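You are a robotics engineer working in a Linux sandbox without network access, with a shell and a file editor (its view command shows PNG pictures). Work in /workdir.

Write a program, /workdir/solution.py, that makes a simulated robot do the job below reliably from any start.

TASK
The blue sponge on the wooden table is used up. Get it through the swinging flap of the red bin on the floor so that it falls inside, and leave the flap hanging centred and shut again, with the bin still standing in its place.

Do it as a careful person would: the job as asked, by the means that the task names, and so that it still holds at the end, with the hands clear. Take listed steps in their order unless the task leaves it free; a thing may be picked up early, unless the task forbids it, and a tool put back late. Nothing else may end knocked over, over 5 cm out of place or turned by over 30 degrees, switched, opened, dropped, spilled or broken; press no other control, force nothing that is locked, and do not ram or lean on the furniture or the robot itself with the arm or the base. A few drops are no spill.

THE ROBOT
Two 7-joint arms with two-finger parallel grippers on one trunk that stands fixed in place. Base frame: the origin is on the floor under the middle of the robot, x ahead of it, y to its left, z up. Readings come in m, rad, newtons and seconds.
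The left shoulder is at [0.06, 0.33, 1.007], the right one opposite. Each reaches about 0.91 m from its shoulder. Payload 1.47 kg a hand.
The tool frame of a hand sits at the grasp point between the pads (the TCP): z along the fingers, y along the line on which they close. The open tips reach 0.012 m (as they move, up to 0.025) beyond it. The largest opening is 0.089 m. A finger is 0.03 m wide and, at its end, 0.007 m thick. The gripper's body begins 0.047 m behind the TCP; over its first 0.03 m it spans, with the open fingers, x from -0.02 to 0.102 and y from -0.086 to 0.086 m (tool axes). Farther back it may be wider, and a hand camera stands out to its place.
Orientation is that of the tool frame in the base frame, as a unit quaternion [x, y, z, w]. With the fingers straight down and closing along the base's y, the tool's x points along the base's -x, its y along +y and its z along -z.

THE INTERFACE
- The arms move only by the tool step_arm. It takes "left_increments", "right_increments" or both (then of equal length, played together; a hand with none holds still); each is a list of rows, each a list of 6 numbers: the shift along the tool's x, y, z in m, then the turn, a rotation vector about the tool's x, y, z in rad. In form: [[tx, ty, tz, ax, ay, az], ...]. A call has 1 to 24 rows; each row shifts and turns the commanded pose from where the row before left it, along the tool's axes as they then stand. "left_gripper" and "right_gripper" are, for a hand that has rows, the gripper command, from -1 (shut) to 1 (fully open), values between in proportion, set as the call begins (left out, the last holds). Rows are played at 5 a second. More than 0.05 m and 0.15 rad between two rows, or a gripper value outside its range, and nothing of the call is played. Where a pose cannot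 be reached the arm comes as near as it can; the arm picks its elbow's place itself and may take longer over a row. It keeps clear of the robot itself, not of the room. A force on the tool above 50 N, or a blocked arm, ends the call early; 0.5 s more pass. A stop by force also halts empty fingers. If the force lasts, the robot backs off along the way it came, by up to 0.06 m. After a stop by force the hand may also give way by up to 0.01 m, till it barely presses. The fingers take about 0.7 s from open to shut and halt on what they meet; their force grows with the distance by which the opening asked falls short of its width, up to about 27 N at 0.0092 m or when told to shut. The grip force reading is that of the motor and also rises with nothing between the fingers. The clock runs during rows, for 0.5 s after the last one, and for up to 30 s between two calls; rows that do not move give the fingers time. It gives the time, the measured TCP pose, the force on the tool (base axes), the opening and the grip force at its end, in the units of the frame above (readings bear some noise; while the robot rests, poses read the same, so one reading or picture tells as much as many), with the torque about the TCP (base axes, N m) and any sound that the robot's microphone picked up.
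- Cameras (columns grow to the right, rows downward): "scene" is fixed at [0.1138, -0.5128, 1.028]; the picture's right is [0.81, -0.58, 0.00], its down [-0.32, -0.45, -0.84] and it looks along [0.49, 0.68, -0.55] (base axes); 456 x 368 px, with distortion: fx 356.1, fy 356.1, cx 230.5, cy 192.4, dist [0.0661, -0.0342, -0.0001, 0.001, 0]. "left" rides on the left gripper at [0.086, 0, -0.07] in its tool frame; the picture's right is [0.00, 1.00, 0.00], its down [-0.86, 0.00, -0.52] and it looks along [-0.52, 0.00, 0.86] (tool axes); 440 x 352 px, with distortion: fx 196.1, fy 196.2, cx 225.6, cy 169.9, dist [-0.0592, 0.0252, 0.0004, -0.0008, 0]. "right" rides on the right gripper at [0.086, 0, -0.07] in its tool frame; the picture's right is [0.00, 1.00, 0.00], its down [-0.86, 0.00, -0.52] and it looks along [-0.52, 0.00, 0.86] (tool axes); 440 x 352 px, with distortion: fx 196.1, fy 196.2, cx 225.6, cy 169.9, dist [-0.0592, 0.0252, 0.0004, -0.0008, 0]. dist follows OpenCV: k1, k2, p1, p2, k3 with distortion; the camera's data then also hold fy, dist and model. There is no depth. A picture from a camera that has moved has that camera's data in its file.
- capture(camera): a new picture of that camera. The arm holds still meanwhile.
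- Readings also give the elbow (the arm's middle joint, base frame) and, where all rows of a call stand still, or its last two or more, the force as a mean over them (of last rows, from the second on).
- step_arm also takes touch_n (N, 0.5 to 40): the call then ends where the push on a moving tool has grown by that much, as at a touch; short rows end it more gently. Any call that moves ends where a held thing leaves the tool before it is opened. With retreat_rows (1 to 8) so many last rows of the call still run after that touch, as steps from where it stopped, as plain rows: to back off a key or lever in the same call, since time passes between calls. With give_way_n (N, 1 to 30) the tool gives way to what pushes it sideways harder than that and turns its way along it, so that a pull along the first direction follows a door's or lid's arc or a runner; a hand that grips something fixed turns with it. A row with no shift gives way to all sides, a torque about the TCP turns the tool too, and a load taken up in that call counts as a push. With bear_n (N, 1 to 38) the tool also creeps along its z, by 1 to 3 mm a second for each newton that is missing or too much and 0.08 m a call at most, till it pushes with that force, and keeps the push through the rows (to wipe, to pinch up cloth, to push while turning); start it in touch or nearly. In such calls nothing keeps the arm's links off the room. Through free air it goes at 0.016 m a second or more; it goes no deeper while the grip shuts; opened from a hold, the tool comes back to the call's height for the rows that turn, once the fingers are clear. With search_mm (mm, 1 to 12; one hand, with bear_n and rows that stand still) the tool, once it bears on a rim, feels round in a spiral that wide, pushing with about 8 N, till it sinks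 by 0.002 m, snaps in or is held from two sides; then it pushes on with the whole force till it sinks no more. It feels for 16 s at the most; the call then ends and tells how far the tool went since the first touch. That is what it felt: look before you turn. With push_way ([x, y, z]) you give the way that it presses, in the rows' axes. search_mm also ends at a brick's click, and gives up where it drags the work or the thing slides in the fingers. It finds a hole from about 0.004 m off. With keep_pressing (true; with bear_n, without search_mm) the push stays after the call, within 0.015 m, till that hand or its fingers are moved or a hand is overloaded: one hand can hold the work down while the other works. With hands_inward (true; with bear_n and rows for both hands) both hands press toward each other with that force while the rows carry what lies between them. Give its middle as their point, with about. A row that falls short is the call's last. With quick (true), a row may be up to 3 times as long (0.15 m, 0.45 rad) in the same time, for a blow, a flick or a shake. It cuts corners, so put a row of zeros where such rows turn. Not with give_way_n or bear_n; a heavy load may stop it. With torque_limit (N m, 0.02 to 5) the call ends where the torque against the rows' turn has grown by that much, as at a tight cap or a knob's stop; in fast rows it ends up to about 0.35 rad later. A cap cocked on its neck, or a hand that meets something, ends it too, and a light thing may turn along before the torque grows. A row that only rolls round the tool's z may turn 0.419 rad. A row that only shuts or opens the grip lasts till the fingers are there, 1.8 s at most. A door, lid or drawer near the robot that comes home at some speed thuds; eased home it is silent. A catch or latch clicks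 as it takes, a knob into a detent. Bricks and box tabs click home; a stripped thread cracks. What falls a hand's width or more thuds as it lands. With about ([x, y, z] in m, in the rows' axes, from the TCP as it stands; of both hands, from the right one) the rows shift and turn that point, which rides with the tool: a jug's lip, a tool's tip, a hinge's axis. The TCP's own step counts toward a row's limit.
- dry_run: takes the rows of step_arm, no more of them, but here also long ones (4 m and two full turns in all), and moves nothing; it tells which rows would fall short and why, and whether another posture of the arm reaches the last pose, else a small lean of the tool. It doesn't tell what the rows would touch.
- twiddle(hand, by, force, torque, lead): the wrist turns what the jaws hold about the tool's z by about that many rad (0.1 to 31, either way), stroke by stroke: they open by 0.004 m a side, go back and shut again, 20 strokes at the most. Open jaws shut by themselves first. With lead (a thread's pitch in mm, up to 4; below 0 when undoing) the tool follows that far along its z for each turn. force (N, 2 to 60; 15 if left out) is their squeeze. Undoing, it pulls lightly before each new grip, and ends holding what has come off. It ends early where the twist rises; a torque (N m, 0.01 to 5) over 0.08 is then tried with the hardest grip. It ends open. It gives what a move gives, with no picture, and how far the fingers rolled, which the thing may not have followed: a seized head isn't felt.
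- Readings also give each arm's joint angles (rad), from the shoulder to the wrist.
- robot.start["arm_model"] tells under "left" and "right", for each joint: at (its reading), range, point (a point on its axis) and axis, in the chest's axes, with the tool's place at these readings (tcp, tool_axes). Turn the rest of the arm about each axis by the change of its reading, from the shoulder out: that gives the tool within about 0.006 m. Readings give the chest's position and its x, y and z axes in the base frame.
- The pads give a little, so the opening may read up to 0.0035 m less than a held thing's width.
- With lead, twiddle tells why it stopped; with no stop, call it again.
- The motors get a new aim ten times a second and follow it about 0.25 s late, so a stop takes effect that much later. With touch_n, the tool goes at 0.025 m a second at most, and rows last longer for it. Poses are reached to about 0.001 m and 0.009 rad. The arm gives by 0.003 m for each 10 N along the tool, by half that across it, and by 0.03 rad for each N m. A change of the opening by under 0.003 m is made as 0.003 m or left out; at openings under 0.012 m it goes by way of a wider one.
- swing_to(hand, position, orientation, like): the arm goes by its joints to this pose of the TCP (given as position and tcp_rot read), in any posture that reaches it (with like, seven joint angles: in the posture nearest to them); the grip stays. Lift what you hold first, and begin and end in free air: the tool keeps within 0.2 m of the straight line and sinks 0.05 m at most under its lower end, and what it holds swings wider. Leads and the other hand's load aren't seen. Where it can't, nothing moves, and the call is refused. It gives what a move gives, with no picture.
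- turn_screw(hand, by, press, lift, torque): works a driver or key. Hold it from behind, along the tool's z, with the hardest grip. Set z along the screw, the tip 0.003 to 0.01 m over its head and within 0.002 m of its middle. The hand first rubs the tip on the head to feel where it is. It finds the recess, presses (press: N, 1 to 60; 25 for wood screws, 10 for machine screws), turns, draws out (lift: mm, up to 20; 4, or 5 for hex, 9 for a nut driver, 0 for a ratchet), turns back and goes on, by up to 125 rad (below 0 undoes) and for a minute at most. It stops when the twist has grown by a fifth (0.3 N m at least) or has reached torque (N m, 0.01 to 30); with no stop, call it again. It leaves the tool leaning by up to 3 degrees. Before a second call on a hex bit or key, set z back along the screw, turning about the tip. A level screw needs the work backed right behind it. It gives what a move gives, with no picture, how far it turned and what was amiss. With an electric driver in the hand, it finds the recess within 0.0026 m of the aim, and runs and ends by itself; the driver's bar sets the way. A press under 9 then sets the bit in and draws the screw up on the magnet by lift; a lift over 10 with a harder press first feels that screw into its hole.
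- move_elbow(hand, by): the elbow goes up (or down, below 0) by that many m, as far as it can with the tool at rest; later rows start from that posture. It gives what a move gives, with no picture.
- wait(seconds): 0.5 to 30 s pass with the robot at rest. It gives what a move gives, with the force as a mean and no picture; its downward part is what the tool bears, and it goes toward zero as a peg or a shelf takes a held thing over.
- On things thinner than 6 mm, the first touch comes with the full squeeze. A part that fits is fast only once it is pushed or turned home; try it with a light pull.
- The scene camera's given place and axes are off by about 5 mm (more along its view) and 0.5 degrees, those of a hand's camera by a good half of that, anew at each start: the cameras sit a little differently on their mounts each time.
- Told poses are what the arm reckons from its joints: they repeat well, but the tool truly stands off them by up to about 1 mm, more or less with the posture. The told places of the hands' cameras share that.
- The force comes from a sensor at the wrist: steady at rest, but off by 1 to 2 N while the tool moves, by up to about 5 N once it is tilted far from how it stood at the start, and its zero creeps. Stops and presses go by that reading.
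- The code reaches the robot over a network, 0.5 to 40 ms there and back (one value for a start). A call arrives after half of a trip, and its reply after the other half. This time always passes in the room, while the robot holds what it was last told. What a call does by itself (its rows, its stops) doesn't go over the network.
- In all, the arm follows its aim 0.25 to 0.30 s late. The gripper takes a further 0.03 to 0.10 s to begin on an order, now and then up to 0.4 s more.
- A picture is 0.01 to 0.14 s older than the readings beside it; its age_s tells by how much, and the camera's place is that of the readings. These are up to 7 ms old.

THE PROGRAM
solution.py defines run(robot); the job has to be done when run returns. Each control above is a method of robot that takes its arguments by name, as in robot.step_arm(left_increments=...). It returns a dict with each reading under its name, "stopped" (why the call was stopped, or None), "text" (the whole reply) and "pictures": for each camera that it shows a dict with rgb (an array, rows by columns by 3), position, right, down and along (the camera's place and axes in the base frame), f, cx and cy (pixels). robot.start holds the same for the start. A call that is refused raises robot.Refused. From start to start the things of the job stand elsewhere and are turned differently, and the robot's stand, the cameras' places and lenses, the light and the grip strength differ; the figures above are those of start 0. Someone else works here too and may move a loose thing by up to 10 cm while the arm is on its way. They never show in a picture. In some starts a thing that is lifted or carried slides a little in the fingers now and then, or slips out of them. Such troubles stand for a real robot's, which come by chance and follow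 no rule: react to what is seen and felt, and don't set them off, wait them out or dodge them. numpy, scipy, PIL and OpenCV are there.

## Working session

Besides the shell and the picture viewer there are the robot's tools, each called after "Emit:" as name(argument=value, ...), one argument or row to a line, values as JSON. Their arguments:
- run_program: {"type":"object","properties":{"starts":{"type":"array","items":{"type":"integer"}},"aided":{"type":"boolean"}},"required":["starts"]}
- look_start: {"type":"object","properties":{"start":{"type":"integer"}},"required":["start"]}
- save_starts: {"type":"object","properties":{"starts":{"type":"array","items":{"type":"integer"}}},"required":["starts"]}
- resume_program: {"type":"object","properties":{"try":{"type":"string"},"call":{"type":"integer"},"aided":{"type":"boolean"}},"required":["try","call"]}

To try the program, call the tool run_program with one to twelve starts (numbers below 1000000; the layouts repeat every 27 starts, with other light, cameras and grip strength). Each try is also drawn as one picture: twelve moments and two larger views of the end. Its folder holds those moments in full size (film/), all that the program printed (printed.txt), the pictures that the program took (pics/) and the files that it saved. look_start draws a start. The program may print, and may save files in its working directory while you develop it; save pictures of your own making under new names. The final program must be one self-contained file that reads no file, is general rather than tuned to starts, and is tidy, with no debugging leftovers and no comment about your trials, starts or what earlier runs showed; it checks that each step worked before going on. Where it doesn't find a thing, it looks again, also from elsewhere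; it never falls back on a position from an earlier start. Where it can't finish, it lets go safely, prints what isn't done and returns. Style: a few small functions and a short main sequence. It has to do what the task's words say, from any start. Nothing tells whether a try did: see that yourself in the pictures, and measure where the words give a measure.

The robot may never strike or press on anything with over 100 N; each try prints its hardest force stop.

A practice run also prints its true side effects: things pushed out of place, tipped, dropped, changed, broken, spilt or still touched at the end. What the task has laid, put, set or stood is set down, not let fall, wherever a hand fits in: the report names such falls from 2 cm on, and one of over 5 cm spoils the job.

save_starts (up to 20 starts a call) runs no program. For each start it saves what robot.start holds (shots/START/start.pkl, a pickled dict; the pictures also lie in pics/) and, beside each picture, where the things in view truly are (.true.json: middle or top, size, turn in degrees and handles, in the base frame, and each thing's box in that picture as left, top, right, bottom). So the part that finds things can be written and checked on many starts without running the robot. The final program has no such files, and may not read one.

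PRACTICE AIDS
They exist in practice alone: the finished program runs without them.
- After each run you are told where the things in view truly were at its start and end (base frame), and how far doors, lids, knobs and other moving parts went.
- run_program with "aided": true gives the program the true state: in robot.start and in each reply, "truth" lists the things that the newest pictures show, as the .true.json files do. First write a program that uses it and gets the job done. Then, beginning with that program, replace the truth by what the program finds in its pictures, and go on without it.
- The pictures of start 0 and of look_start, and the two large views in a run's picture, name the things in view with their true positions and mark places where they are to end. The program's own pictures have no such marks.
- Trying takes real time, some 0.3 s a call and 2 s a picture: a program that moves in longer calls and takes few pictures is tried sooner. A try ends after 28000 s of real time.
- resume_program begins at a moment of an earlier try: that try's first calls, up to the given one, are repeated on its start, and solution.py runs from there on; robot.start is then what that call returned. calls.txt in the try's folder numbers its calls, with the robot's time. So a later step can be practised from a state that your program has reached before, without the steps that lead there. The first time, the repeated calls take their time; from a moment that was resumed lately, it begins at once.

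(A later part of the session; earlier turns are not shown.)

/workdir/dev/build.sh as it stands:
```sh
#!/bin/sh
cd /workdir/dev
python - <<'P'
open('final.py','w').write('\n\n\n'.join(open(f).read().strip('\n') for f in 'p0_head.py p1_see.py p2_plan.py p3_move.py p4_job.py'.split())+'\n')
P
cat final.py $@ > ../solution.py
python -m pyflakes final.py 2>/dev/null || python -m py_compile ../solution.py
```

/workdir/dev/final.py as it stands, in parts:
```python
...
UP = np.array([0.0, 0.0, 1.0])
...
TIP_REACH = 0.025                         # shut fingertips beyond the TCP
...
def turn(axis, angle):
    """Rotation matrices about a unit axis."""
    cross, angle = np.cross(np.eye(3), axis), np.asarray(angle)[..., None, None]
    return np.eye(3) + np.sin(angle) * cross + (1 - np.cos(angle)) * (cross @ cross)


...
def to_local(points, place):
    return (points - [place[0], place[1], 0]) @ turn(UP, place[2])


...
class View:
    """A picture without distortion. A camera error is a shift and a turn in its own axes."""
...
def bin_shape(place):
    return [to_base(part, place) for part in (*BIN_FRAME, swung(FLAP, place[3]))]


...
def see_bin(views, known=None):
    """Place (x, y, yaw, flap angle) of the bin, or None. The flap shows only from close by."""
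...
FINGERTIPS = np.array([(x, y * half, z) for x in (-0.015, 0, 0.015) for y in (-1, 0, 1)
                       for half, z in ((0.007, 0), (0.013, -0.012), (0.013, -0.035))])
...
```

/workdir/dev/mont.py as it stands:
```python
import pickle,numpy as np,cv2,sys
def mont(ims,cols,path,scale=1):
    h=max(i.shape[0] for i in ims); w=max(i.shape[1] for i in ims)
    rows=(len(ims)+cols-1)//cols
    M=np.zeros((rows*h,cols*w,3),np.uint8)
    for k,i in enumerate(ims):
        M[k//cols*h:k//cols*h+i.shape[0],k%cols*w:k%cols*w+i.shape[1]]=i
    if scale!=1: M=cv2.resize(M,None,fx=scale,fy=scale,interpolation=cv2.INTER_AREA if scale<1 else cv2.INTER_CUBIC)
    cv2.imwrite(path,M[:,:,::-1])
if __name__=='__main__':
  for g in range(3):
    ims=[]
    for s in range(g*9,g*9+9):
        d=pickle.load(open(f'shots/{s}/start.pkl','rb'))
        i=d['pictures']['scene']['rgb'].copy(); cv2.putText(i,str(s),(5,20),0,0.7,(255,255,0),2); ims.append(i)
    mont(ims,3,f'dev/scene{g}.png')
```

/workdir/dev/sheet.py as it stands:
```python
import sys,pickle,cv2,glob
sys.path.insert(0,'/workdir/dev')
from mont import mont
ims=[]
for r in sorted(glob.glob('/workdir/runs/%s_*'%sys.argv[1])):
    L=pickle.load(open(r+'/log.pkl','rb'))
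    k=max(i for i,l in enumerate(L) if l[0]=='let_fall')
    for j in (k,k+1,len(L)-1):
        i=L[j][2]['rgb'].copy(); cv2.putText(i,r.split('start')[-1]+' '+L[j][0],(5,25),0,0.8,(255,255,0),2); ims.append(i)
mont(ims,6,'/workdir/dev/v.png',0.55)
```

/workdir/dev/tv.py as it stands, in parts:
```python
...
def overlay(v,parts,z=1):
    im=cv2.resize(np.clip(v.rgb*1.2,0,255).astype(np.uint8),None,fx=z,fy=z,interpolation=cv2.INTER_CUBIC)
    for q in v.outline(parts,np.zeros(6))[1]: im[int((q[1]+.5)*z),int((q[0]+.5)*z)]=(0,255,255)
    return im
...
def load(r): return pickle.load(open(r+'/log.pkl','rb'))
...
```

Emit:
run_program(
  starts=[27020,2720,5420,8120,27026,2726,5426,2701,5401,8101,2706,2717],
)

```text
start 27020: the program ran to its end; ended at 226 s after 121 calls; force stops 0; side effects: none; picture: runs/023_start27020/film.png
truly, at the start (base frame, m): sponge middle [0.933, 0.014, 0.838]; oily rag bin middle [0.467, 0.006, 0.249], turned -152.0 degrees; oily rag bin flap middle [0.466, 0.008, 0.456], turned to 0.0 degrees (shut 0.0, open -62.0)
truly, at the end (base frame, m): oily rag bin middle [0.467, 0.006, 0.249], turned -153.0 degrees; oily rag bin flap middle [0.466, 0.009, 0.456], turned to -0.9 degrees (shut 0.0, open -62.0); drum pump crank middle [0.445, -0.516, 0.789], turned to 0.0 degrees (shut 0.0, open 360.0)
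truly, parts that move: oily rag bin flap turns from 0 (shut) to -62 (open) degrees: 0 at the start, -59.1 to 0 on the way, -0.9 at the end; drum pump crank turns from 0 (shut) to 360 (open) degrees: 0 at the start, 0 to 0 on the way, 0 at the end
[4] table (702 79 -45.1) 0.57
[4] bin (468 7 27.4 -4.1) 0.88
[4] sponge (937 14 45.3) 0.035 [0.91 0.26 0.25]
[5] bin (462 6 27.4 0.8) 0.86
[5]   push right -3.5 aim 58.0
[6] bin (462 5 27.2 59.0) 0.79
[7] sponge (934 11 44.8) 0.035 [0.8  0.36 0.4 ]
[10] sponge (845 61 59.3) 0.035 [0.9  0.47 0.63]
[11] sponge (846 61 59.4) 0.035 [0.85 0.39 0.55]
[13] sponge_in_place True 0.59
[13]   picked right -7.5 opening 0.0300
[14] bin_in_place True 0.44
[15] bin (462 8 27.5 59.5) 0.77
[15]   push left -3.4 aim 3.0
[16] bin (466 8 27.8 5.6) 0.82
[16]   push left -3.4 aim -2.6
[17] bin (468 5 27.9 0.3) 0.84
clock 225.5

start 2720: the program ran to its end; ended at 234 s after 128 calls; force stops 0; side effects: none; picture: runs/023_start2720/film.png
truly, at the start (base frame, m): sponge middle [0.933, 0.014, 0.838]; oily rag bin middle [0.467, 0.006, 0.249], turned -153.0 degrees; drum pump crank middle [0.445, -0.516, 0.789], turned to 0.0 degrees (shut 0.0, open 360.0); oily rag bin flap middle [0.466, 0.008, 0.456], turned to 0.0 degrees (shut 0.0, open -62.0)
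truly, at the end (base frame, m): oily rag bin middle [0.467, 0.006, 0.249], turned -153.0 degrees; oily rag bin flap middle [0.466, 0.008, 0.456], turned to 0.4 degrees (shut 0.0, open -62.0); drum pump crank middle [0.445, -0.516, 0.789], turned to 0.0 degrees (shut 0.0, open 360.0)
truly, parts that move: drum pump crank turns from 0 (shut) to 360 (open) degrees: 0 at the start, 0 to 0 on the way, 0 at the end; oily rag bin flap turns from 0 (shut) to -62 (open) degrees: 0 at the start, -58.2 to 0.4 on the way, 0.4 at the end
[4] table (694 82 -44.8) 0.59
[4] bin (468 6 27.4 -3.8) 0.80
[4] sponge (933 11 44.9) 0.035 [0.92 0.45 0.25]
[5] bin (468 8 27.4 0.4) 0.83
[5]   push right -3.5 aim 58.0
[6] bin (469 8 27.2 58.6) 0.83
[7] sponge (929 16 44.9) 0.035 [0.8  0.36 0.47]
[8] sponge (929 15 44.9) 0.035 [0.81 0.42 0.49]
[11] sponge (833 72 61.1) 0.035 [0.91 0.46 0.63]
[12] sponge (833 70 61.0) 0.035 [0.84 0.41 0.57]
[14]   picked right -7.1 opening 0.0283
[16] bin (469 8 27.3 58.0) 0.83
[16]   push left -3.4 aim 3.0
[17] bin (470 -2 28.4 5.0) 0.82
[17]   push left -3.4 aim -2.0
[18] bin (468 -2 28.2 0.0) 0.81
clock 233.7

start 5420: the program ran to its end; ended at 225 s after 122 calls; force stops 0; side effects: none; picture: runs/023_start5420/film.png
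truly, at the start (base frame, m): sponge middle [0.933, 0.014, 0.838]; oily rag bin middle [0.467, 0.006, 0.249], turned -153.0 degrees; drum pump crank middle [0.445, -0.516, 0.789], turned to 0.0 degrees (shut 0.0, open 360.0); oily rag bin flap middle [0.466, 0.008, 0.456], turned to 0.0 degrees (shut 0.0, open -62.0)
truly, at the end (base frame, m): oily rag bin middle [0.467, 0.006, 0.249], turned -153.0 degrees; oily rag bin flap middle [0.466, 0.008, 0.456], turned to -0.2 degrees (shut 0.0, open -62.0); drum pump crank middle [0.445, -0.516, 0.789], turned to 0.0 degrees (shut 0.0, open 360.0)
truly, parts that move: drum pump crank turns from 0 (shut) to 360 (open) degrees: 0 at the start, 0 to 0 on the way, 0 at the end; oily rag bin flap turns from 0 (shut) to -62 (open) degrees: 0 at the start, -57 to 0 on the way, -0.2 at the end
[4] table (700 75 -45.1) 0.52
[4] bin (466 6 27.4 -1.2) 0.89
[4] sponge (934 11 45.4) 0.035 [0.9  0.4  0.25]
[5] bin (471 7 27.9 0.2) 0.84
[5]   push right -3.6 aim 58.0
[6] bin (471 6 27.6 56.8) 0.81
[7] sponge (928 15 45.1) 0.035 [0.81 0.36 0.4 ]
[8] sponge (928 16 45.0) 0.035 [0.81 0.36 0.42]
[11] sponge (832 69 64.7) 0.035 [0.89 0.47 0.64]
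[12] sponge (832 66 64.8) 0.035 [0.85 0.42 0.57]
[14]   picked right -7.5 opening 0.0285
[15] bin_in_place True 0.42
[16] bin (471 6 27.4 57.4) 0.85
[16]   push left -3.4 aim 3.0
[17] bin (470 6 27.4 2.7) 0.85
[17]   push left -3.4 aim 0.3
[18] bin (464 6 27.4 0.3) 0.84
clock 225.1

start 8120: the program ran to its end; ended at 226 s after 124 calls; force stops 0; side effects: none; picture: runs/023_start8120/film.png
truly, at the start (base frame, m): sponge middle [0.933, 0.014, 0.838]; oily rag bin middle [0.467, 0.006, 0.249], turned -153.0 degrees; drum pump crank middle [0.445, -0.516, 0.789], turned to 0.0 degrees (shut 0.0, open 360.0); oily rag bin flap middle [0.466, 0.008, 0.456], turned to 0.0 degrees (shut 0.0, open -62.0)
truly, at the end (base frame, m): oily rag bin middle [0.467, 0.006, 0.249], turned -153.0 degrees; oily rag bin flap middle [0.466, 0.009, 0.456], turned to -1.5 degrees (shut 0.0, open -62.0); drum pump crank middle [0.445, -0.516, 0.789], turned to 0.0 degrees (shut 0.0, open 360.0)
truly, parts that move: drum pump crank turns from 0 (shut) to 360 (open) degrees: 0 at the start, 0 to 0 on the way, 0 at the end; oily rag bin flap turns from 0 (shut) to -62 (open) degrees: 0 at the start, -60 to 0 on the way, -1.5 at the end
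[4] table (699 81 -45.0) 0.53
[4] bin (469 8 27.4 -4.2) 0.78
[4] sponge (940 18 44.6) 0.035 [0.92 0.46 0.35]
[5] bin (470 8 27.8 0.2) 0.86
[5]   push right -3.5 aim 58.0
[6] bin (469 8 27.4 60.3) 0.84
[7] sponge (933 15 44.8) 0.035 [0.82 0.35 0.51]
[8] sponge (933 15 44.8) 0.035 [0.82 0.35 0.49]
[11] sponge (839 66 58.8) 0.035 [0.92 0.49 0.64]
[12] sponge (839 66 58.8) 0.035 [0.87 0.41 0.61]
[14]   picked right -7.1 opening 0.0320
[16] bin (470 8 27.4 60.0) 0.87
[16]   push left -3.4 aim 3.0
[17] bin (466 11 27.9 3.5) 0.82
[17]   push left -3.4 aim -0.5
[18] bin (471 5 27.9 1.1) 0.82
clock 226.1

start 27026: the program ran to its end; ended at 196 s after 101 calls; force stops 0; side effects: none; picture: runs/023_start27026/film.png
truly, at the start (base frame, m): sponge middle [0.6, 0.32, 0.838]; oily rag bin middle [0.754, 0.055, 0.249], turned -61.0 degrees; drum pump crank middle [0.629, -0.4, 0.789], turned to 0.0 degrees (shut 0.0, open 360.0); oily rag bin flap middle [0.752, 0.054, 0.456], turned to 0.0 degrees (shut 0.0, open -62.0)
truly, at the end (base frame, m): oily rag bin middle [0.754, 0.055, 0.249], turned -61.0 degrees; oily rag bin flap middle [0.751, 0.054, 0.456], turned to -1.4 degrees (shut 0.0, open -62.0); polishing compound middle [0.785, 0.32, 0.834], turned -90.0 degrees; polishing compound middle [0.845, 0.32, 0.834], turned -90.0 degrees; drum pump crank middle [0.629, -0.4, 0.789], turned to 0.0 degrees (shut 0.0, open 360.0)
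truly, parts that move: drum pump crank turns from 0 (shut) to 360 (open) degrees: 0 at the start, 0 to 0 on the way, 0 at the end; oily rag bin flap turns from 0 (shut) to -62 (open) degrees: 0 at the start, -1.4 to 57.4 on the way, -1.4 at the end
[4] table (380 204 0.2) 0.62
[4] bin (753 56 118.1 -2.0) 0.60
[4] sponge (601 322 90.1) 0.035 [0.91 0.42 0.3 ]
[5] bin (754 54 118.7 0.1) 0.85
[5]   push left -4.6 aim -58.0
[6] bin (754 53 118.7 -57.1) 0.82
[7] sponge (601 319 90.1) 0.035 [0.84 0.43 0.63]
[9]   picked left -4.3 opening 0.0305
[11] bin (755 55 118.5 -57.6) 0.85
[11]   push left -5.2 aim -3.0
[12] bin (754 54 118.7 -4.5) 0.87
[12]   push left -5.2 aim 1.5
[13] bin (754 54 118.6 1.8) 0.86
[13]   push left -3.4 aim 3.0
[14] bin (755 54 118.8 1.3) 0.87
clock 196.2

start 2726: the program ran to its end; ended at 267 s after 146 calls; force stops 0; side effects: none; picture: runs/023_start2726/film.png
truly, at the start (base frame, m): sponge middle [0.6, 0.32, 0.838]; oily rag bin middle [0.754, 0.055, 0.249], turned -61.0 degrees; drum pump crank middle [0.629, -0.4, 0.789], turned to 0.0 degrees (shut 0.0, open 360.0)
truly, at the end (base frame, m): oily rag bin middle [0.754, 0.055, 0.249], turned -61.0 degrees; oily rag bin flap middle [0.752, 0.054, 0.456], turned to -0.4 degrees (shut 0.0, open -62.0); drum pump crank middle [0.629, -0.4, 0.789], turned to 0.0 degrees (shut 0.0, open 360.0); polishing compound middle [0.785, 0.32, 0.834], turned -90.0 degrees; polishing compound middle [0.845, 0.32, 0.834], turned -90.0 degrees
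truly, parts that move: drum pump crank turns from 0 (shut) to 360 (open) degrees: 0 at the start, 0 to 0 on the way, 0 at the end; oily rag bin flap turns from 0 (shut) to -62 (open) degrees: 0 at the start, -1.6 to 61.7 on the way, -0.4 at the end
[4] table (383 193 -0.1) 0.63
[4] bin (751 51 118.8 1.7) 0.65
[4] sponge (599 319 89.6) 0.035 [0.93 0.39 0.31]
[5] bin (751 50 118.4 0.4) 0.84
[5]   push left -4.7 aim -58.0
[6] bin (751 50 118.4 -47.1) 0.81
[6]   push left -4.7 aim -68.9
[7] bin (751 51 118.3 -61.8) 0.81
[8] sponge (601 316 89.9) 0.035 [0.8  0.42 0.64]
[10]   picked left -4.3 opening 0.0296
[12] bin (752 51 118.4 -62.2) 0.88
[12]   push left -5.3 aim -3.0
[13] bin (752 50 118.5 -2.9) 0.88
[13]   push left -5.3 aim -0.1
[14] bin (751 50 118.4 1.9) 0.86
[14]   push left -3.4 aim 3.0
[15] bin (752 50 118.4 2.1) 0.87
[15]   push left -3.4 aim 0.9
[16] bin (751 50 118.4 2.0) 0.84
[16]   push left -3.4 aim -1.0
[17] bin (751 50 118.5 2.3) 0.84
[17]   push left -3.4 aim -3.4
[18] bin (752 50 118.3 0.5) 0.87
clock 267.1

start 5426: the program ran to its end; ended at 189 s after 99 calls; force stops 0; side effects: none; picture: runs/023_start5426/film.png
truly, at the start (base frame, m): sponge middle [0.6, 0.32, 0.838]; oily rag bin middle [0.754, 0.055, 0.249], turned -61.0 degrees; drum pump crank middle [0.629, -0.4, 0.789], turned to 0.0 degrees (shut 0.0, open 360.0); oily rag bin flap middle [0.752, 0.054, 0.456], turned to 0.0 degrees (shut 0.0, open -62.0)
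truly, at the end (base frame, m): oily rag bin middle [0.754, 0.055, 0.249], turned -61.0 degrees; oily rag bin flap middle [0.751, 0.054, 0.456], turned to -1.7 degrees (shut 0.0, open -62.0); polishing compound middle [0.785, 0.32, 0.834], turned -90.0 degrees; polishing compound middle [0.845, 0.32, 0.834], turned -90.0 degrees; drum pump crank middle [0.629, -0.4, 0.789], turned to 0.0 degrees (shut 0.0, open 360.0)
truly, parts that move: drum pump crank turns from 0 (shut) to 360 (open) degrees: 0 at the start, 0 to 0 on the way, 0 at the end; oily rag bin flap turns from 0 (shut) to -62 (open) degrees: 0 at the start, -1.9 to 54 on the way, -1.7 at the end
[4] table (385 198 -0.2) 0.66
[4] bin (752 55 118.6 -4.2) 0.65
[4] sponge (599 321 89.2) 0.035 [0.91 0.4  0.27]
[5] bin (758 53 118.4 0.8) 0.82
[5]   push left -4.6 aim -58.0
[6] bin (758 53 118.1 -53.8) 0.79
[7] sponge (603 320 89.7) 0.035 [0.83 0.4  0.64]
[9]   picked left -4.3 opening 0.0319
[11] bin (759 54 118.2 -53.5) 0.82
[11]   push left -5.4 aim -3.0
[12] bin (760 57 118.3 -7.0) 0.85
[12]   push left -5.4 aim 4.0
[13] bin (759 55 118.1 1.9) 0.86
[13]   push left -3.4 aim 3.0
[14] bin (759 53 118.2 1.5) 0.84
clock 188.6

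start 2701: the program ran to its end; ended at 217 s after 114 calls; force stops 0; side effects: none; picture: runs/023_start2701/film.png
truly, at the start (base frame, m): sponge middle [0.65, 0.32, 0.838]; oily rag bin middle [0.743, 0.068, 0.249], turned -93.0 degrees; oily rag bin flap middle [0.741, 0.068, 0.456], turned to 0.0 degrees (shut 0.0, open -62.0)
truly, at the end (base frame, m): sponge middle [0.787, 0.015, 0.022]; oily rag bin middle [0.743, 0.068, 0.249], turned -93.0 degrees; oily rag bin flap middle [0.741, 0.068, 0.456], turned to 0.9 degrees (shut 0.0, open -62.0); polishing compound middle [0.835, 0.32, 0.834], turned -90.0 degrees
truly, parts that move: oily rag bin flap turns from 0 (shut) to -62 (open) degrees: 0 at the start, 0 to 57.7 on the way, 0.9 at the end; drum pump crank turns from 0 (shut) to 360 (open) degrees: 0 at the start, 0 to 0 on the way, 0 at the end
[4] table (433 198 -0.1) 0.68
[4] bin (743 70 86.9 1.1) 0.67
[4] sponge (650 321 90.0) 0.035 [0.9  0.31 0.36]
[5] bin (748 69 86.9 0.9) 0.85
[5]   push right -5.1 aim -58.0
[6] bin (748 68 86.9 -56.8) 0.82
[7] sponge (651 321 90.1) 0.035 [0.83 0.41 0.63]
[9]   picked left -4.3 opening 0.0292
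[11] bin (744 69 87.3 -56.9) 0.81
[11]   push right -6.4 aim -3.0
    posture off 0.031 [ 0.578  0.925 -0.028  1.908  0.003 -0.223 -1.972] [ 0.024  0.005 -0.091 -0.018 -0.35  -0.002  0.351]
[12] bin (748 69 86.7 -5.6) 0.85
[12]   push right -6.4 aim 2.6
[13] bin (747 69 86.8 -2.1) 0.86
[13]   push right -6.4 aim 4.8
[14] bin (748 67 86.8 -0.4) 0.87
clock 216.7

start 5401: the program ran to its end; ended at 214 s after 112 calls; force stops 0; side effects: none; picture: runs/023_start5401/film.png
truly, at the start (base frame, m): sponge middle [0.65, 0.32, 0.838]; oily rag bin middle [0.743, 0.068, 0.249], turned -93.0 degrees; drum pump crank middle [0.679, -0.4, 0.789], turned to 0.0 degrees (shut 0.0, open 360.0)
truly, at the end (base frame, m): oily rag bin middle [0.743, 0.068, 0.249], turned -93.0 degrees; oily rag bin flap middle [0.741, 0.068, 0.455], turned to 1.5 degrees (shut 0.0, open -62.0); polishing compound middle [0.835, 0.32, 0.834], turned -90.0 degrees; polishing compound middle [0.895, 0.32, 0.834], turned -90.0 degrees
truly, parts that move: drum pump crank turns from 0 (shut) to 360 (open) degrees: 0 at the start, 0 to 0 on the way, 0 at the end; oily rag bin flap turns from 0 (shut) to -62 (open) degrees: 0 at the start, 0 to 56.5 on the way, 1.5 at the end
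[4] table (447 200 0.2) 0.67
[4] bin (743 70 87.1 1.0) 0.65
[4] sponge (651 321 89.8) 0.035 [0.93 0.27 0.26]
[5] bin (739 70 87.5 0.8) 0.85
[5]   push right -5.1 aim -58.0
[6] bin (739 70 87.5 -55.8) 0.82
[7] sponge (651 320 90.0) 0.035 [0.82 0.43 0.63]
[9]   picked left -4.3 opening 0.0321
[11] bin (741 66 87.4 -56.1) 0.85
[11]   push right -6.2 aim -3.0
[12] bin (739 70 87.4 -5.9) 0.88
[12]   push right -6.2 aim 2.9
[13] bin (739 70 87.3 -3.0) 0.87
[13]   push right -6.2 aim 5.9
[14] bin (740 71 87.4 -0.9) 0.89
clock 214.5

start 8101: the program ran to its end; ended at 225 s after 119 calls; force stops 0; side effects: none; picture: runs/023_start8101/film.png
truly, at the start (base frame, m): sponge middle [0.65, 0.32, 0.838]; oily rag bin middle [0.743, 0.068, 0.249], turned -93.0 degrees; drum pump crank middle [0.679, -0.4, 0.789], turned to 0.0 degrees (shut 0.0, open 360.0)
truly, at the end (base frame, m): oily rag bin middle [0.743, 0.068, 0.249], turned -93.0 degrees; oily rag bin flap middle [0.741, 0.068, 0.456], turned to 0.2 degrees (shut 0.0, open -62.0); polishing compound middle [0.835, 0.32, 0.834], turned -90.0 degrees
truly, parts that move: drum pump crank turns from 0 (shut) to 360 (open) degrees: 0 at the start, 0 to 0 on the way, 0 at the end; oily rag bin flap turns from 0 (shut) to -62 (open) degrees: 0 at the start, 0 to 55.8 on the way, 0.2 at the end
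[4] table (443 201 -0.3) 0.70
[4] bin (740 67 87.0 -1.6) 0.67
[4] sponge (649 321 89.6) 0.035 [0.93 0.24 0.16]
[5] bin (743 70 87.3 0.1) 0.90
[5]   push right -5.0 aim -58.0
[6] bin (742 70 87.5 -51.2) 0.83
[6]   push right -5.0 aim -64.8
[7] bin (741 69 87.4 -55.2) 0.89
[8] sponge (648 318 89.9) 0.035 [0.82 0.09 0.63]
[10]   picked left -4.3 opening 0.0307
[12] bin (744 67 87.3 -55.0) 0.87
[12]   push right -6.2 aim -3.0
[13] bin (743 70 87.3 -3.5) 0.87
[13]   push right -6.2 aim 0.5
[14] bin (744 69 87.3 0.1) 0.86
clock 224.7

start 2706: the program ran to its end; ended at 207 s after 108 calls; force stops 0; side effects: none; picture: runs/023_start2706/film.png
truly, at the start (base frame, m): sponge middle [0.6, 0.32, 0.838]; oily rag bin middle [0.636, -0.018, 0.249], turned -106.0 degrees; drum pump crank middle [0.629, -0.4, 0.789], turned to 0.0 degrees (shut 0.0, open 360.0); oily rag bin flap middle [0.634, -0.018, 0.456], turned to 0.0 degrees (shut 0.0, open -62.0)
truly, at the end (base frame, m): oily rag bin middle [0.636, -0.018, 0.249], turned -106.0 degrees; oily rag bin flap middle [0.634, -0.018, 0.456], turned to -0.4 degrees (shut 0.0, open -62.0); blunt centre punch middle [0.625, 0.55, 0.826], turned -88.0 degrees; polishing compound middle [0.785, 0.32, 0.834], turned -90.0 degrees
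truly, parts that move: drum pump crank turns from 0 (shut) to 360 (open) degrees: 0 at the start, 0 to 0 on the way, 0 at the end; oily rag bin flap turns from 0 (shut) to -62 (open) degrees: 0 at the start, -0.4 to 53.9 on the way, -0.4 at the end
[4] table (384 201 -0.2) 0.69
[4] bin (635 -16 73.9 -4.5) 0.70
[4] sponge (599 323 89.9) 0.035 [0.89 0.34 0.36]
[5] bin (629 -14 74.2 -0.5) 0.87
[5]   push right -3.6 aim -58.0
[6] bin (629 -15 73.8 -53.1) 0.83
[7] sponge (598 316 89.9) 0.035 [0.86 0.43 0.64]
[8] sponge (598 316 89.9) 0.035 [0.86 0.44 0.64]
[10]   picked left -4.3 opening 0.0294
[12] bin (636 -15 73.7 -53.0) 0.83
[12]   push right -3.5 aim -3.0
[13] bin (630 -14 74.1 -3.3) 0.89
[13]   push right -3.5 aim 0.3
[14] bin (628 -15 74.1 0.4) 0.86
clock 207.0

start 2717: the program ran to its end; ended at 307 s after 176 calls; force stops 0; side effects: none; picture: runs/023_start2717/film.png
truly, at the start (base frame, m): sponge middle [0.6, 0.32, 0.838]; oily rag bin middle [0.787, 0.037, 0.249], turned -35.0 degrees; drum pump crank middle [0.629, -0.4, 0.789], turned to 0.0 degrees (shut 0.0, open 360.0)
truly, at the end (base frame, m): sponge middle [0.772, 0.019, 0.022]; oily rag bin middle [0.787, 0.037, 0.249], turned -35.0 degrees; oily rag bin flap middle [0.786, 0.035, 0.456], turned to 0.5 degrees (shut 0.0, open -62.0); drum pump crank middle [0.629, -0.4, 0.789], turned to 0.0 degrees (shut 0.0, open 360.0); polishing compound middle [0.785, 0.32, 0.834], turned -90.0 degrees; polishing compound middle [0.845, 0.32, 0.834], turned -90.0 degrees
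truly, parts that move: drum pump crank turns from 0 (shut) to 360 (open) degrees: 0 at the start, 0 to 0 on the way, 0 at the end; oily rag bin flap turns from 0 (shut) to -62 (open) degrees: 0 at the start, 0 to 55.1 on the way, 0.5 at the end
[4] table (386 194 -0.4) 0.73
[4] bin (783 36 144.7 1.0) 0.70
[4] sponge (597 318 89.5) 0.035 [0.88 0.27 0.32]
[5] bin (791 43 144.6 -0.1) 0.88
[5]   push left -5.0 aim -58.0
[6] bin (790 42 144.5 -55.1) 0.84
[7] sponge (602 325 89.6) 0.035 [0.82 0.39 0.63]
[8] sponge (602 325 89.6) 0.035 [0.81 0.42 0.64]
[10]   picked left -4.3 opening 0.0307
[12] bin (791 42 144.5 -55.0) 0.85
[12]   push left -4.8 aim -3.0
[13] bin (789 43 144.6 -7.3) 0.89
[13]   push left -4.8 aim 4.3
[14] bin (788 42 144.5 -3.4) 0.88
    glide step_arm t=197 stopped: stopped in row 4 (left hand): the force on the tool changed by as much as was asked; the commanded pose now lies on the row's line, as far along as the tool got heard: None
[14]   push left -4.8 aim 7.6
[15] bin (790 42 144.4 -2.6) 0.90
    glide step_arm t=216 stopped: stopped in row 3 (left hand): the force on the tool changed by as much as was asked; the commanded pose now lies on the row's line, as far along as the tool got heard: None
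[15]   push left -4.8 aim 10.3
[16] bin (791 42 144.5 -3.0) 0.87
    glide step_arm t=234 stopped: stopped in row 5 (left hand): the force on the tool changed by as much as was asked; the commanded pose now lies on the row's line, as far along as the tool got heard: None
[16]   push left -4.8 aim 13.2
[17] bin (781 32 144.4 -14.6) 0.73
[17]   push left -4.6 aim -3.0
[18] bin (793 41 144.5 -2.6) 0.87
[18]   push left -4.6 aim -0.4
[19] bin (786 41 144.5 -2.8) 0.89
[19]   push left -4.6 aim 2.4
[20] bin (790 43 144.3 -0.6) 0.88
clock 307.4
```

```bash
cd /workdir/dev; python sheet.py 023
```

```text
(no output)
```

View /workdir/dev/v.png

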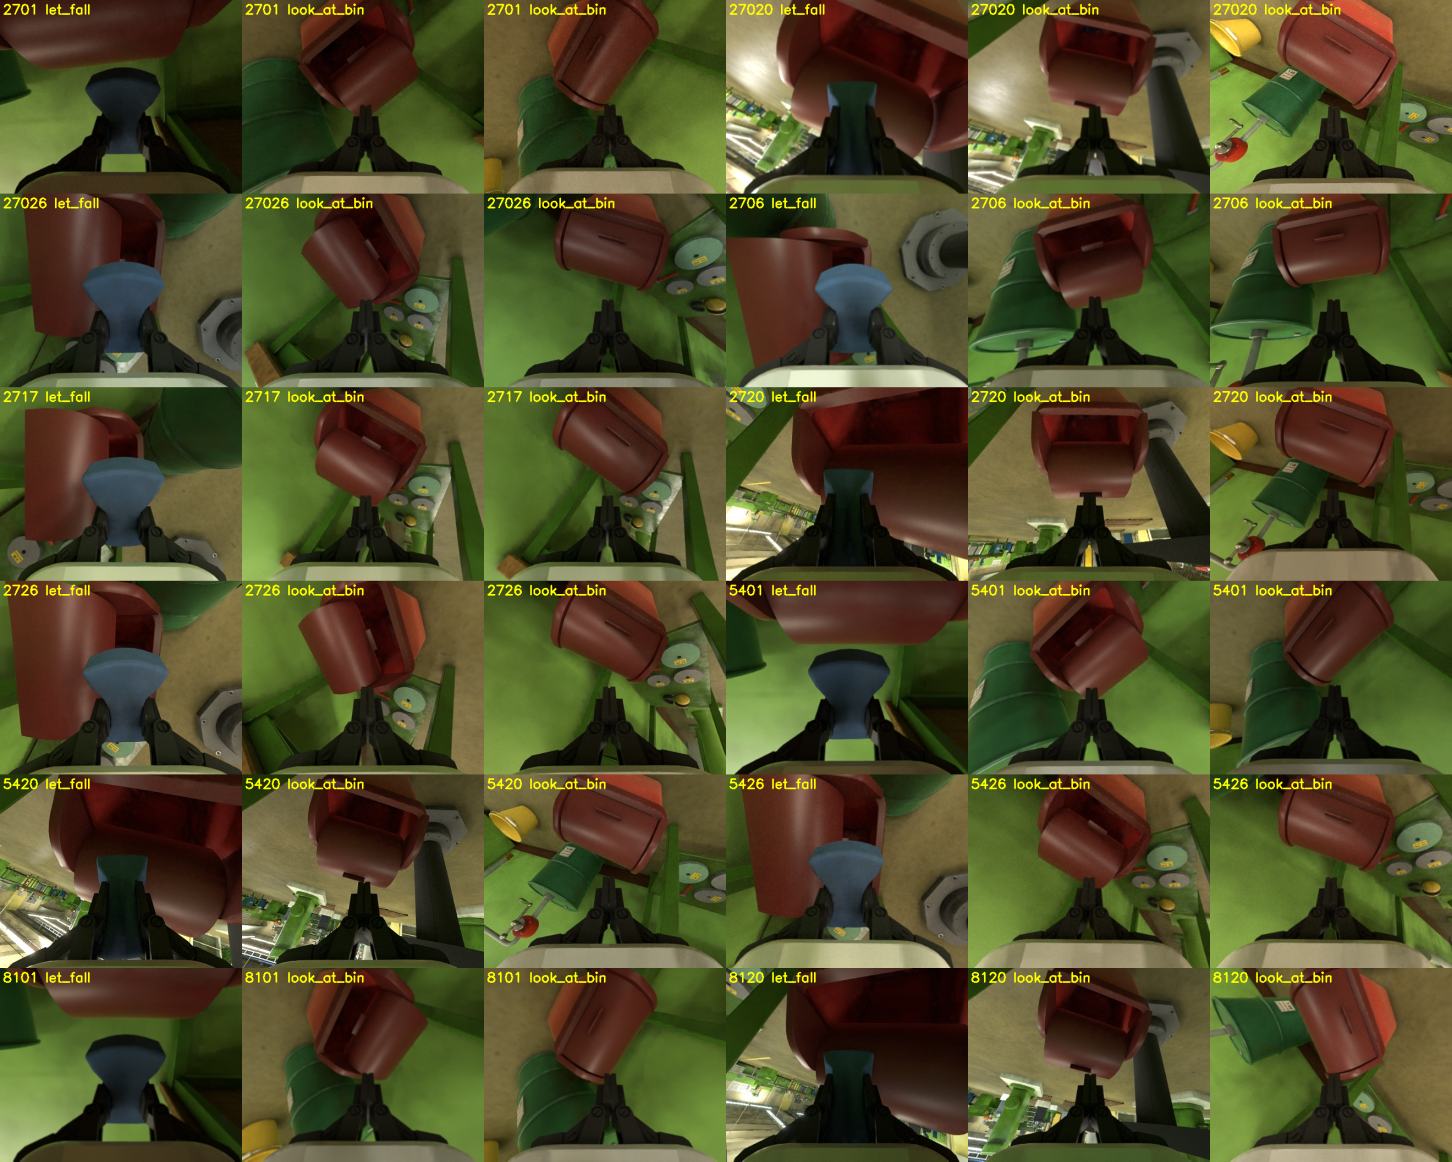

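```bash
cd /workdir/dev; cat > /tmp/o.py <<'E'
import sys;sys.path.insert(0,'/workdir/dev')
from tv import *
L=load('/workdir/runs/023_start2717')
ims=[]
for k in range(12,21):
    v=View(L[k][2]);nxt=L[k+1][6] if k+1<len(L) else L[k][6]
    print(k,L[k][6][:2]*1e3,np.degrees(L[k][6][2:]))
    p=see_bin([v],L[k][6])
    print('   ->',p[:2]*1e3,np.degrees(p[2:]))
    im=overlay(v,bin_shape(p));cv2.putText(im,str(k),(5,15),0,.5,(255,255,0),1);ims.append(im)
mont(ims,3,'/workdir/dev/v.png',1)
E
python /tmp/o.py; sed -n 85,176p ../runs/023_start2717/calls.txt | tr '\n' ';'
```

```text
12 [786.3  38.6] [144.6 -55.1]
   -> [791.5  41.9] [144.5 -55.1]
13 [787.5  39.4] [144.6  -3. ]
   -> [788.8  43.2] [144.6  -7.1]
14 [787.8  40.4] [144.6   4.3]
   -> [787.5  42.5] [144.5  -3.3]
15 [787.7  40.8] [144.5   7.6]
   -> [790.2  42.2] [144.4  -2.7]
16 [788.3  41.1] [144.5  10.3]
   -> [791.1  42.5] [144.5  -3. ]
17 [789.   41.4] [144.5  13.2]
   -> [780.7  32.5] [144.4 -14.6]
18 [786.9  39.2] [144.5  -3. ]
   -> [793.  41.] [144.5  -2.7]
19 [788.4  39.6] [144.5  -0.4]
   -> [785.5  40.8] [144.4  -2.8]
20 [787.8  39.9] [144.5   2.4]
   -> [790.2  43.1] [144.3  -0.6]
85 160.9 s wait;86 160.9 s capture;87 162.7 s swing_to;88 164.1 s swing_to;89 165.6 s swing_to;90 170.9 s step_arm;91 171.9 s step_arm;92 173.6 s step_arm;93 174.7 s wait;94 176.2 s step_arm;95 178.4 s swing_to;96 179.7 s swing_to;97 180.9 s swing_to;98 182.2 s swing_to;99 183.2 s wait;100 183.2 s capture;101 185.0 s swing_to;102 186.6 s swing_to;103 188.1 s swing_to;104 189.5 s swing_to;105 194.9 s step_arm;106 196.0 s step_arm;107 197.4 s step_arm;108 198.4 s wait;109 199.9 s step_arm;110 202.1 s swing_to;111 203.5 s swing_to;112 204.5 s wait;113 204.5 s capture;114 206.3 s swing_to;115 207.6 s swing_to;116 208.9 s swing_to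;117 214.3 s step_arm;118 215.8 s step_arm;119 216.8 s wait;120 218.3 s step_arm;121 220.5 s swing_to;122 221.7 s swing_to;123 222.7 s wait;124 222.7 s capture;125 224.5 s swing_to;126 225.8 s swing_to;127 227.0 s swing_to;128 232.3 s step_arm;129 234.1 s step_arm;130 235.1 s wait;131 236.5 s step_arm;132 238.7 s swing_to;133 239.9 s swing_to;134 241.2 s swing_to;135 242.5 s swing_to;136 243.8 s swing_to;137 244.8 s wait;138 244.8 s capture;139 250.7 s swing_to;140 252.0 s swing_to;141 253.2 s swing_to;142 254.4 s swing_to;143 258.0 s step_arm;144 259.8 s step_arm;145 260.8 s wait;146 262.3 s step_arm;147 264.7 s swing_to;148 266.2 s swing_to;149 267.3 s wait;150 267.3 s capture;151 269.0 s swing_to;152 270.2 s swing_to;153 271.6 s swing_to;154 272.9 s swing_to;155 276.6 s step_arm;156 278.6 s step_arm;157 279.6 s wait;158 280.9 s step_arm;159 283.1 s swing_to;160 284.4 s swing_to;161 285.8 s swing_to;162 287.1 s swing_to;163 288.1 s wait;164 288.1 s capture;165 289.8 s swing_to;166 291.4 s swing_to;167 292.8 s swing_to;168 294.2 s swing_to;169 298.2 s step_arm;170 300.0 s step_arm;171 301.0 s wait;172 302.5 s step_arm;173 304.9 s swing_to;174 306.4 s swing_to;175 307.4 s wait;176 307.4 s capture;
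```

View /workdir/dev/v.png

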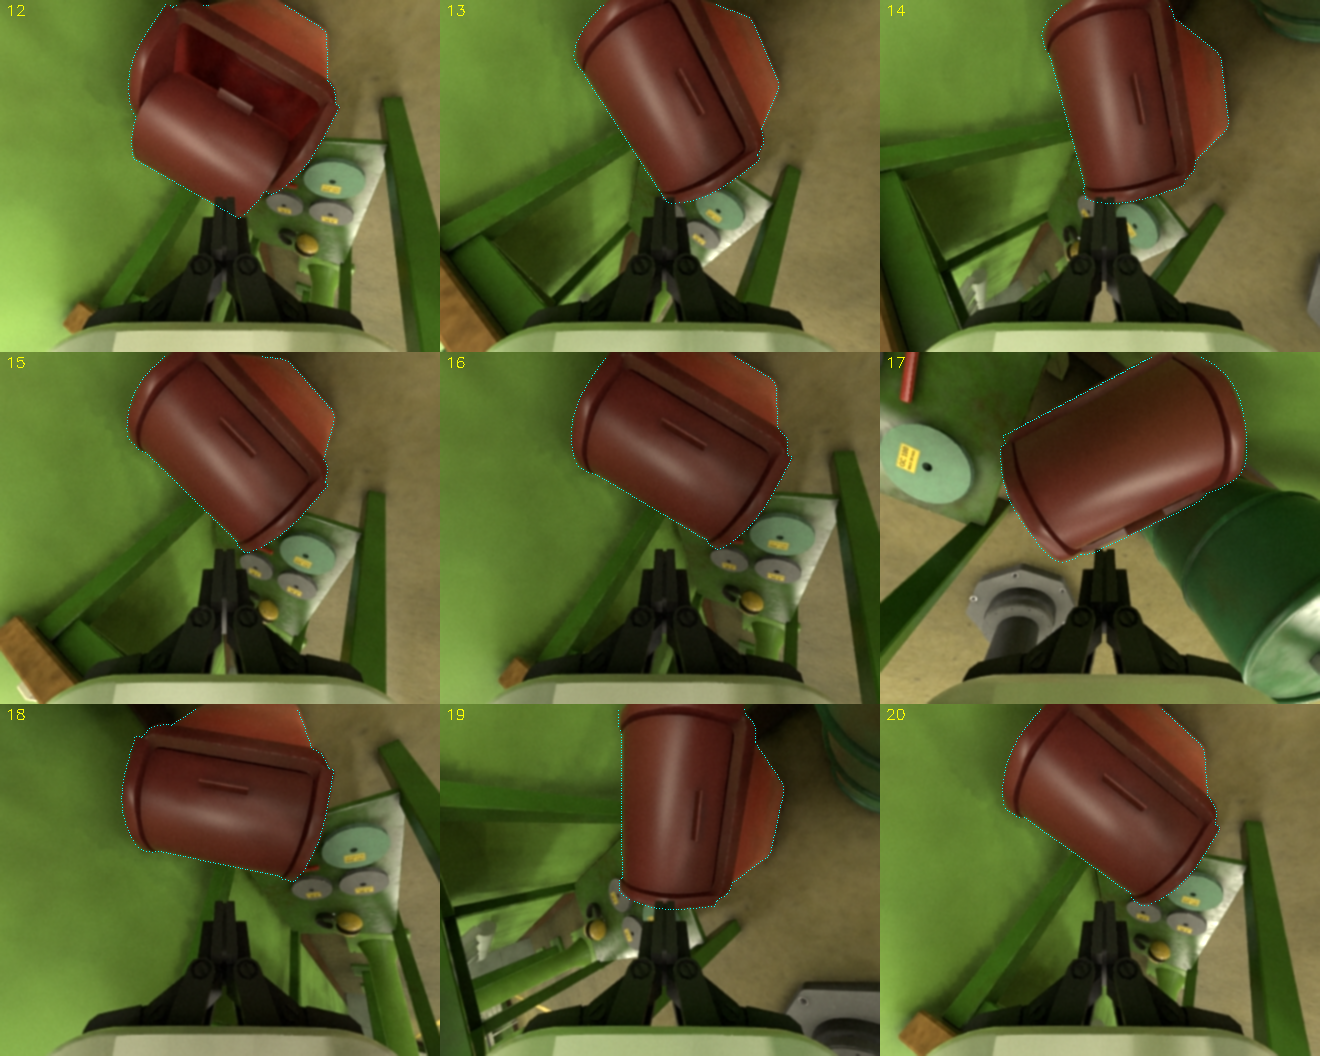

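```bash
cd /workdir/dev; cat > /tmp/probe.py <<'E'


import pickle
def run(robot):
    np.set_printoptions(precision=4,suppress=True,linewidth=200)
    s=robot.start
    print(s['stopped'])
    b=np.array([.787,.037,np.radians(144.5),0])
    for r in (s,robot.wait(seconds=0.5)):
        p=np.array(r['left_position']);R=Rotation.from_quat(r['left_tcp_rot']).as_matrix();Rz=turn(UP,-b[2])
        print('force',Rz@r['left_ft_force'],'torque',Rz@r['left_ft_torque'])
        print('tcp',to_local(p,b),'axes',(Rz@R).T)
        print('tips',to_local(p+TIP_REACH*R[:,2]+FINGERTIPS[[0,3,9,15,18,24]]@R.T,b))
        print(r['left_joint angles'])
    pics=[robot.capture(camera=c)['pictures'][c]['rgb'] for c in ('left','scene')]
    for i,a in enumerate(pics): cv2.imwrite('stop%d.png'%i,a[...,::-1])
E
./build.sh /tmp/probe.py
```

```text
(no output)
```

Emit:
resume_program(
  try="023_start2717",
  call=118,
)

```text
start 2717: the program ran to its end; ended at 217 s after 3 calls; force stops 0; side effects: rag bin is still touched; picture: runs/024_start2717/film.png
truly, at the start (base frame, m): sponge middle [0.6, 0.32, 0.838]; oily rag bin middle [0.787, 0.037, 0.249], turned -35.0 degrees; drum pump crank middle [0.629, -0.4, 0.789], turned to 0.0 degrees (shut 0.0, open 360.0)
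truly, at the end (base frame, m): sponge middle [0.772, 0.019, 0.022]; oily rag bin middle [0.787, 0.037, 0.249], turned -35.0 degrees; oily rag bin flap middle [0.786, 0.036, 0.455], turned to 2.8 degrees (shut 0.0, open -62.0); polishing compound middle [0.785, 0.32, 0.834], turned -90.0 degrees; grinding wheel middle [0.576, 0.382, 0.23], turned -1.0 degrees; polishing compound middle [0.845, 0.32, 0.834], turned -90.0 degrees; wheel dresser middle [0.752, 0.45, 0.228], turned 2.0 degrees; polishing compound middle [0.905, 0.32, 0.834], turned -90.0 degrees
truly, parts that move: drum pump crank turns from 0 (shut) to 360 (open) degrees: 0 at the start, 0 to 0 on the way, 0 at the end; oily rag bin flap turns from 0 (shut) to -62 (open) degrees: 0 at the start, 0 to 55.1 on the way, 2.8 at the end
stopped in row 3 (left hand): the force on the tool changed by as much as was asked; the commanded pose now lies on the row's line, as far along as the tool got
force [-0.4765  0.1514  0.9   ] torque [-0.0477  0.0151  0.    ]
tcp [ 0.1091 -0.0508  0.5016] axes [[ 0.7495  0.1121 -0.6524]
 [ 0.4887 -0.7585  0.4311]
 [-0.4466 -0.6419 -0.6233]]
tips [[ 0.0832 -0.0632  0.4928]
 [ 0.0867 -0.0685  0.4958]
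 [ 0.0945 -0.0615  0.483 ]
 [ 0.1013 -0.0722  0.489 ]
 [ 0.1057 -0.0599  0.4732]
 [ 0.1126 -0.0705  0.4792]]
[0.716, 1.705, -0.661, 1.0, -1.183, 0.208, -1.306]
force [-2.4293  0.4782  2.3   ] torque [ 0.0651 -0.0396  0.12  ]
tcp [ 0.1095 -0.0507  0.5023] axes [[ 0.7538  0.1115 -0.6475]
 [ 0.4869 -0.7566  0.4365]
 [-0.4412 -0.6443 -0.6247]]
tips [[ 0.0837 -0.0631  0.4933]
 [ 0.0871 -0.0684  0.4964]
 [ 0.095  -0.0615  0.4836]
 [ 0.1018 -0.0721  0.4897]
 [ 0.1063 -0.0598  0.4739]
 [ 0.1131 -0.0704  0.48  ]]
[0.716, 1.702, -0.654, 1.005, -1.18, 0.215, -1.319]
```

```bash
cd /workdir/runs/024_start2717; ls . film; python - <<'E'
import cv2,numpy as np
a=cv2.resize(cv2.imread('stop0.png'),None,fx=1.7,fy=1.7,interpolation=cv2.INTER_CUBIC)
b=cv2.resize(cv2.imread('stop1.png'),None,fx=1.7,fy=1.7,interpolation=cv2.INTER_CUBIC)
h=max(a.shape[0],b.shape[0]);f=lambda i:np.pad(i,((0,h-i.shape[0]),(0,0),(0,0)))
cv2.imwrite('/workdir/dev/v.png',np.clip(np.hstack([f(a),f(b)])*1.5,0,255).astype(np.uint8))
E
```

```text
.:
calls.txt
film
film.png
pics
printed.txt
solution.py
stop0.png
stop1.png

film:
00_0s.png
01_11s.png
02_27s.png
03_64s.png
04_78s.png
05_96s.png
06_109s.png
07_133s.png
08_151s.png
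09_171s.png
10_206s.png
11_217s.png
```

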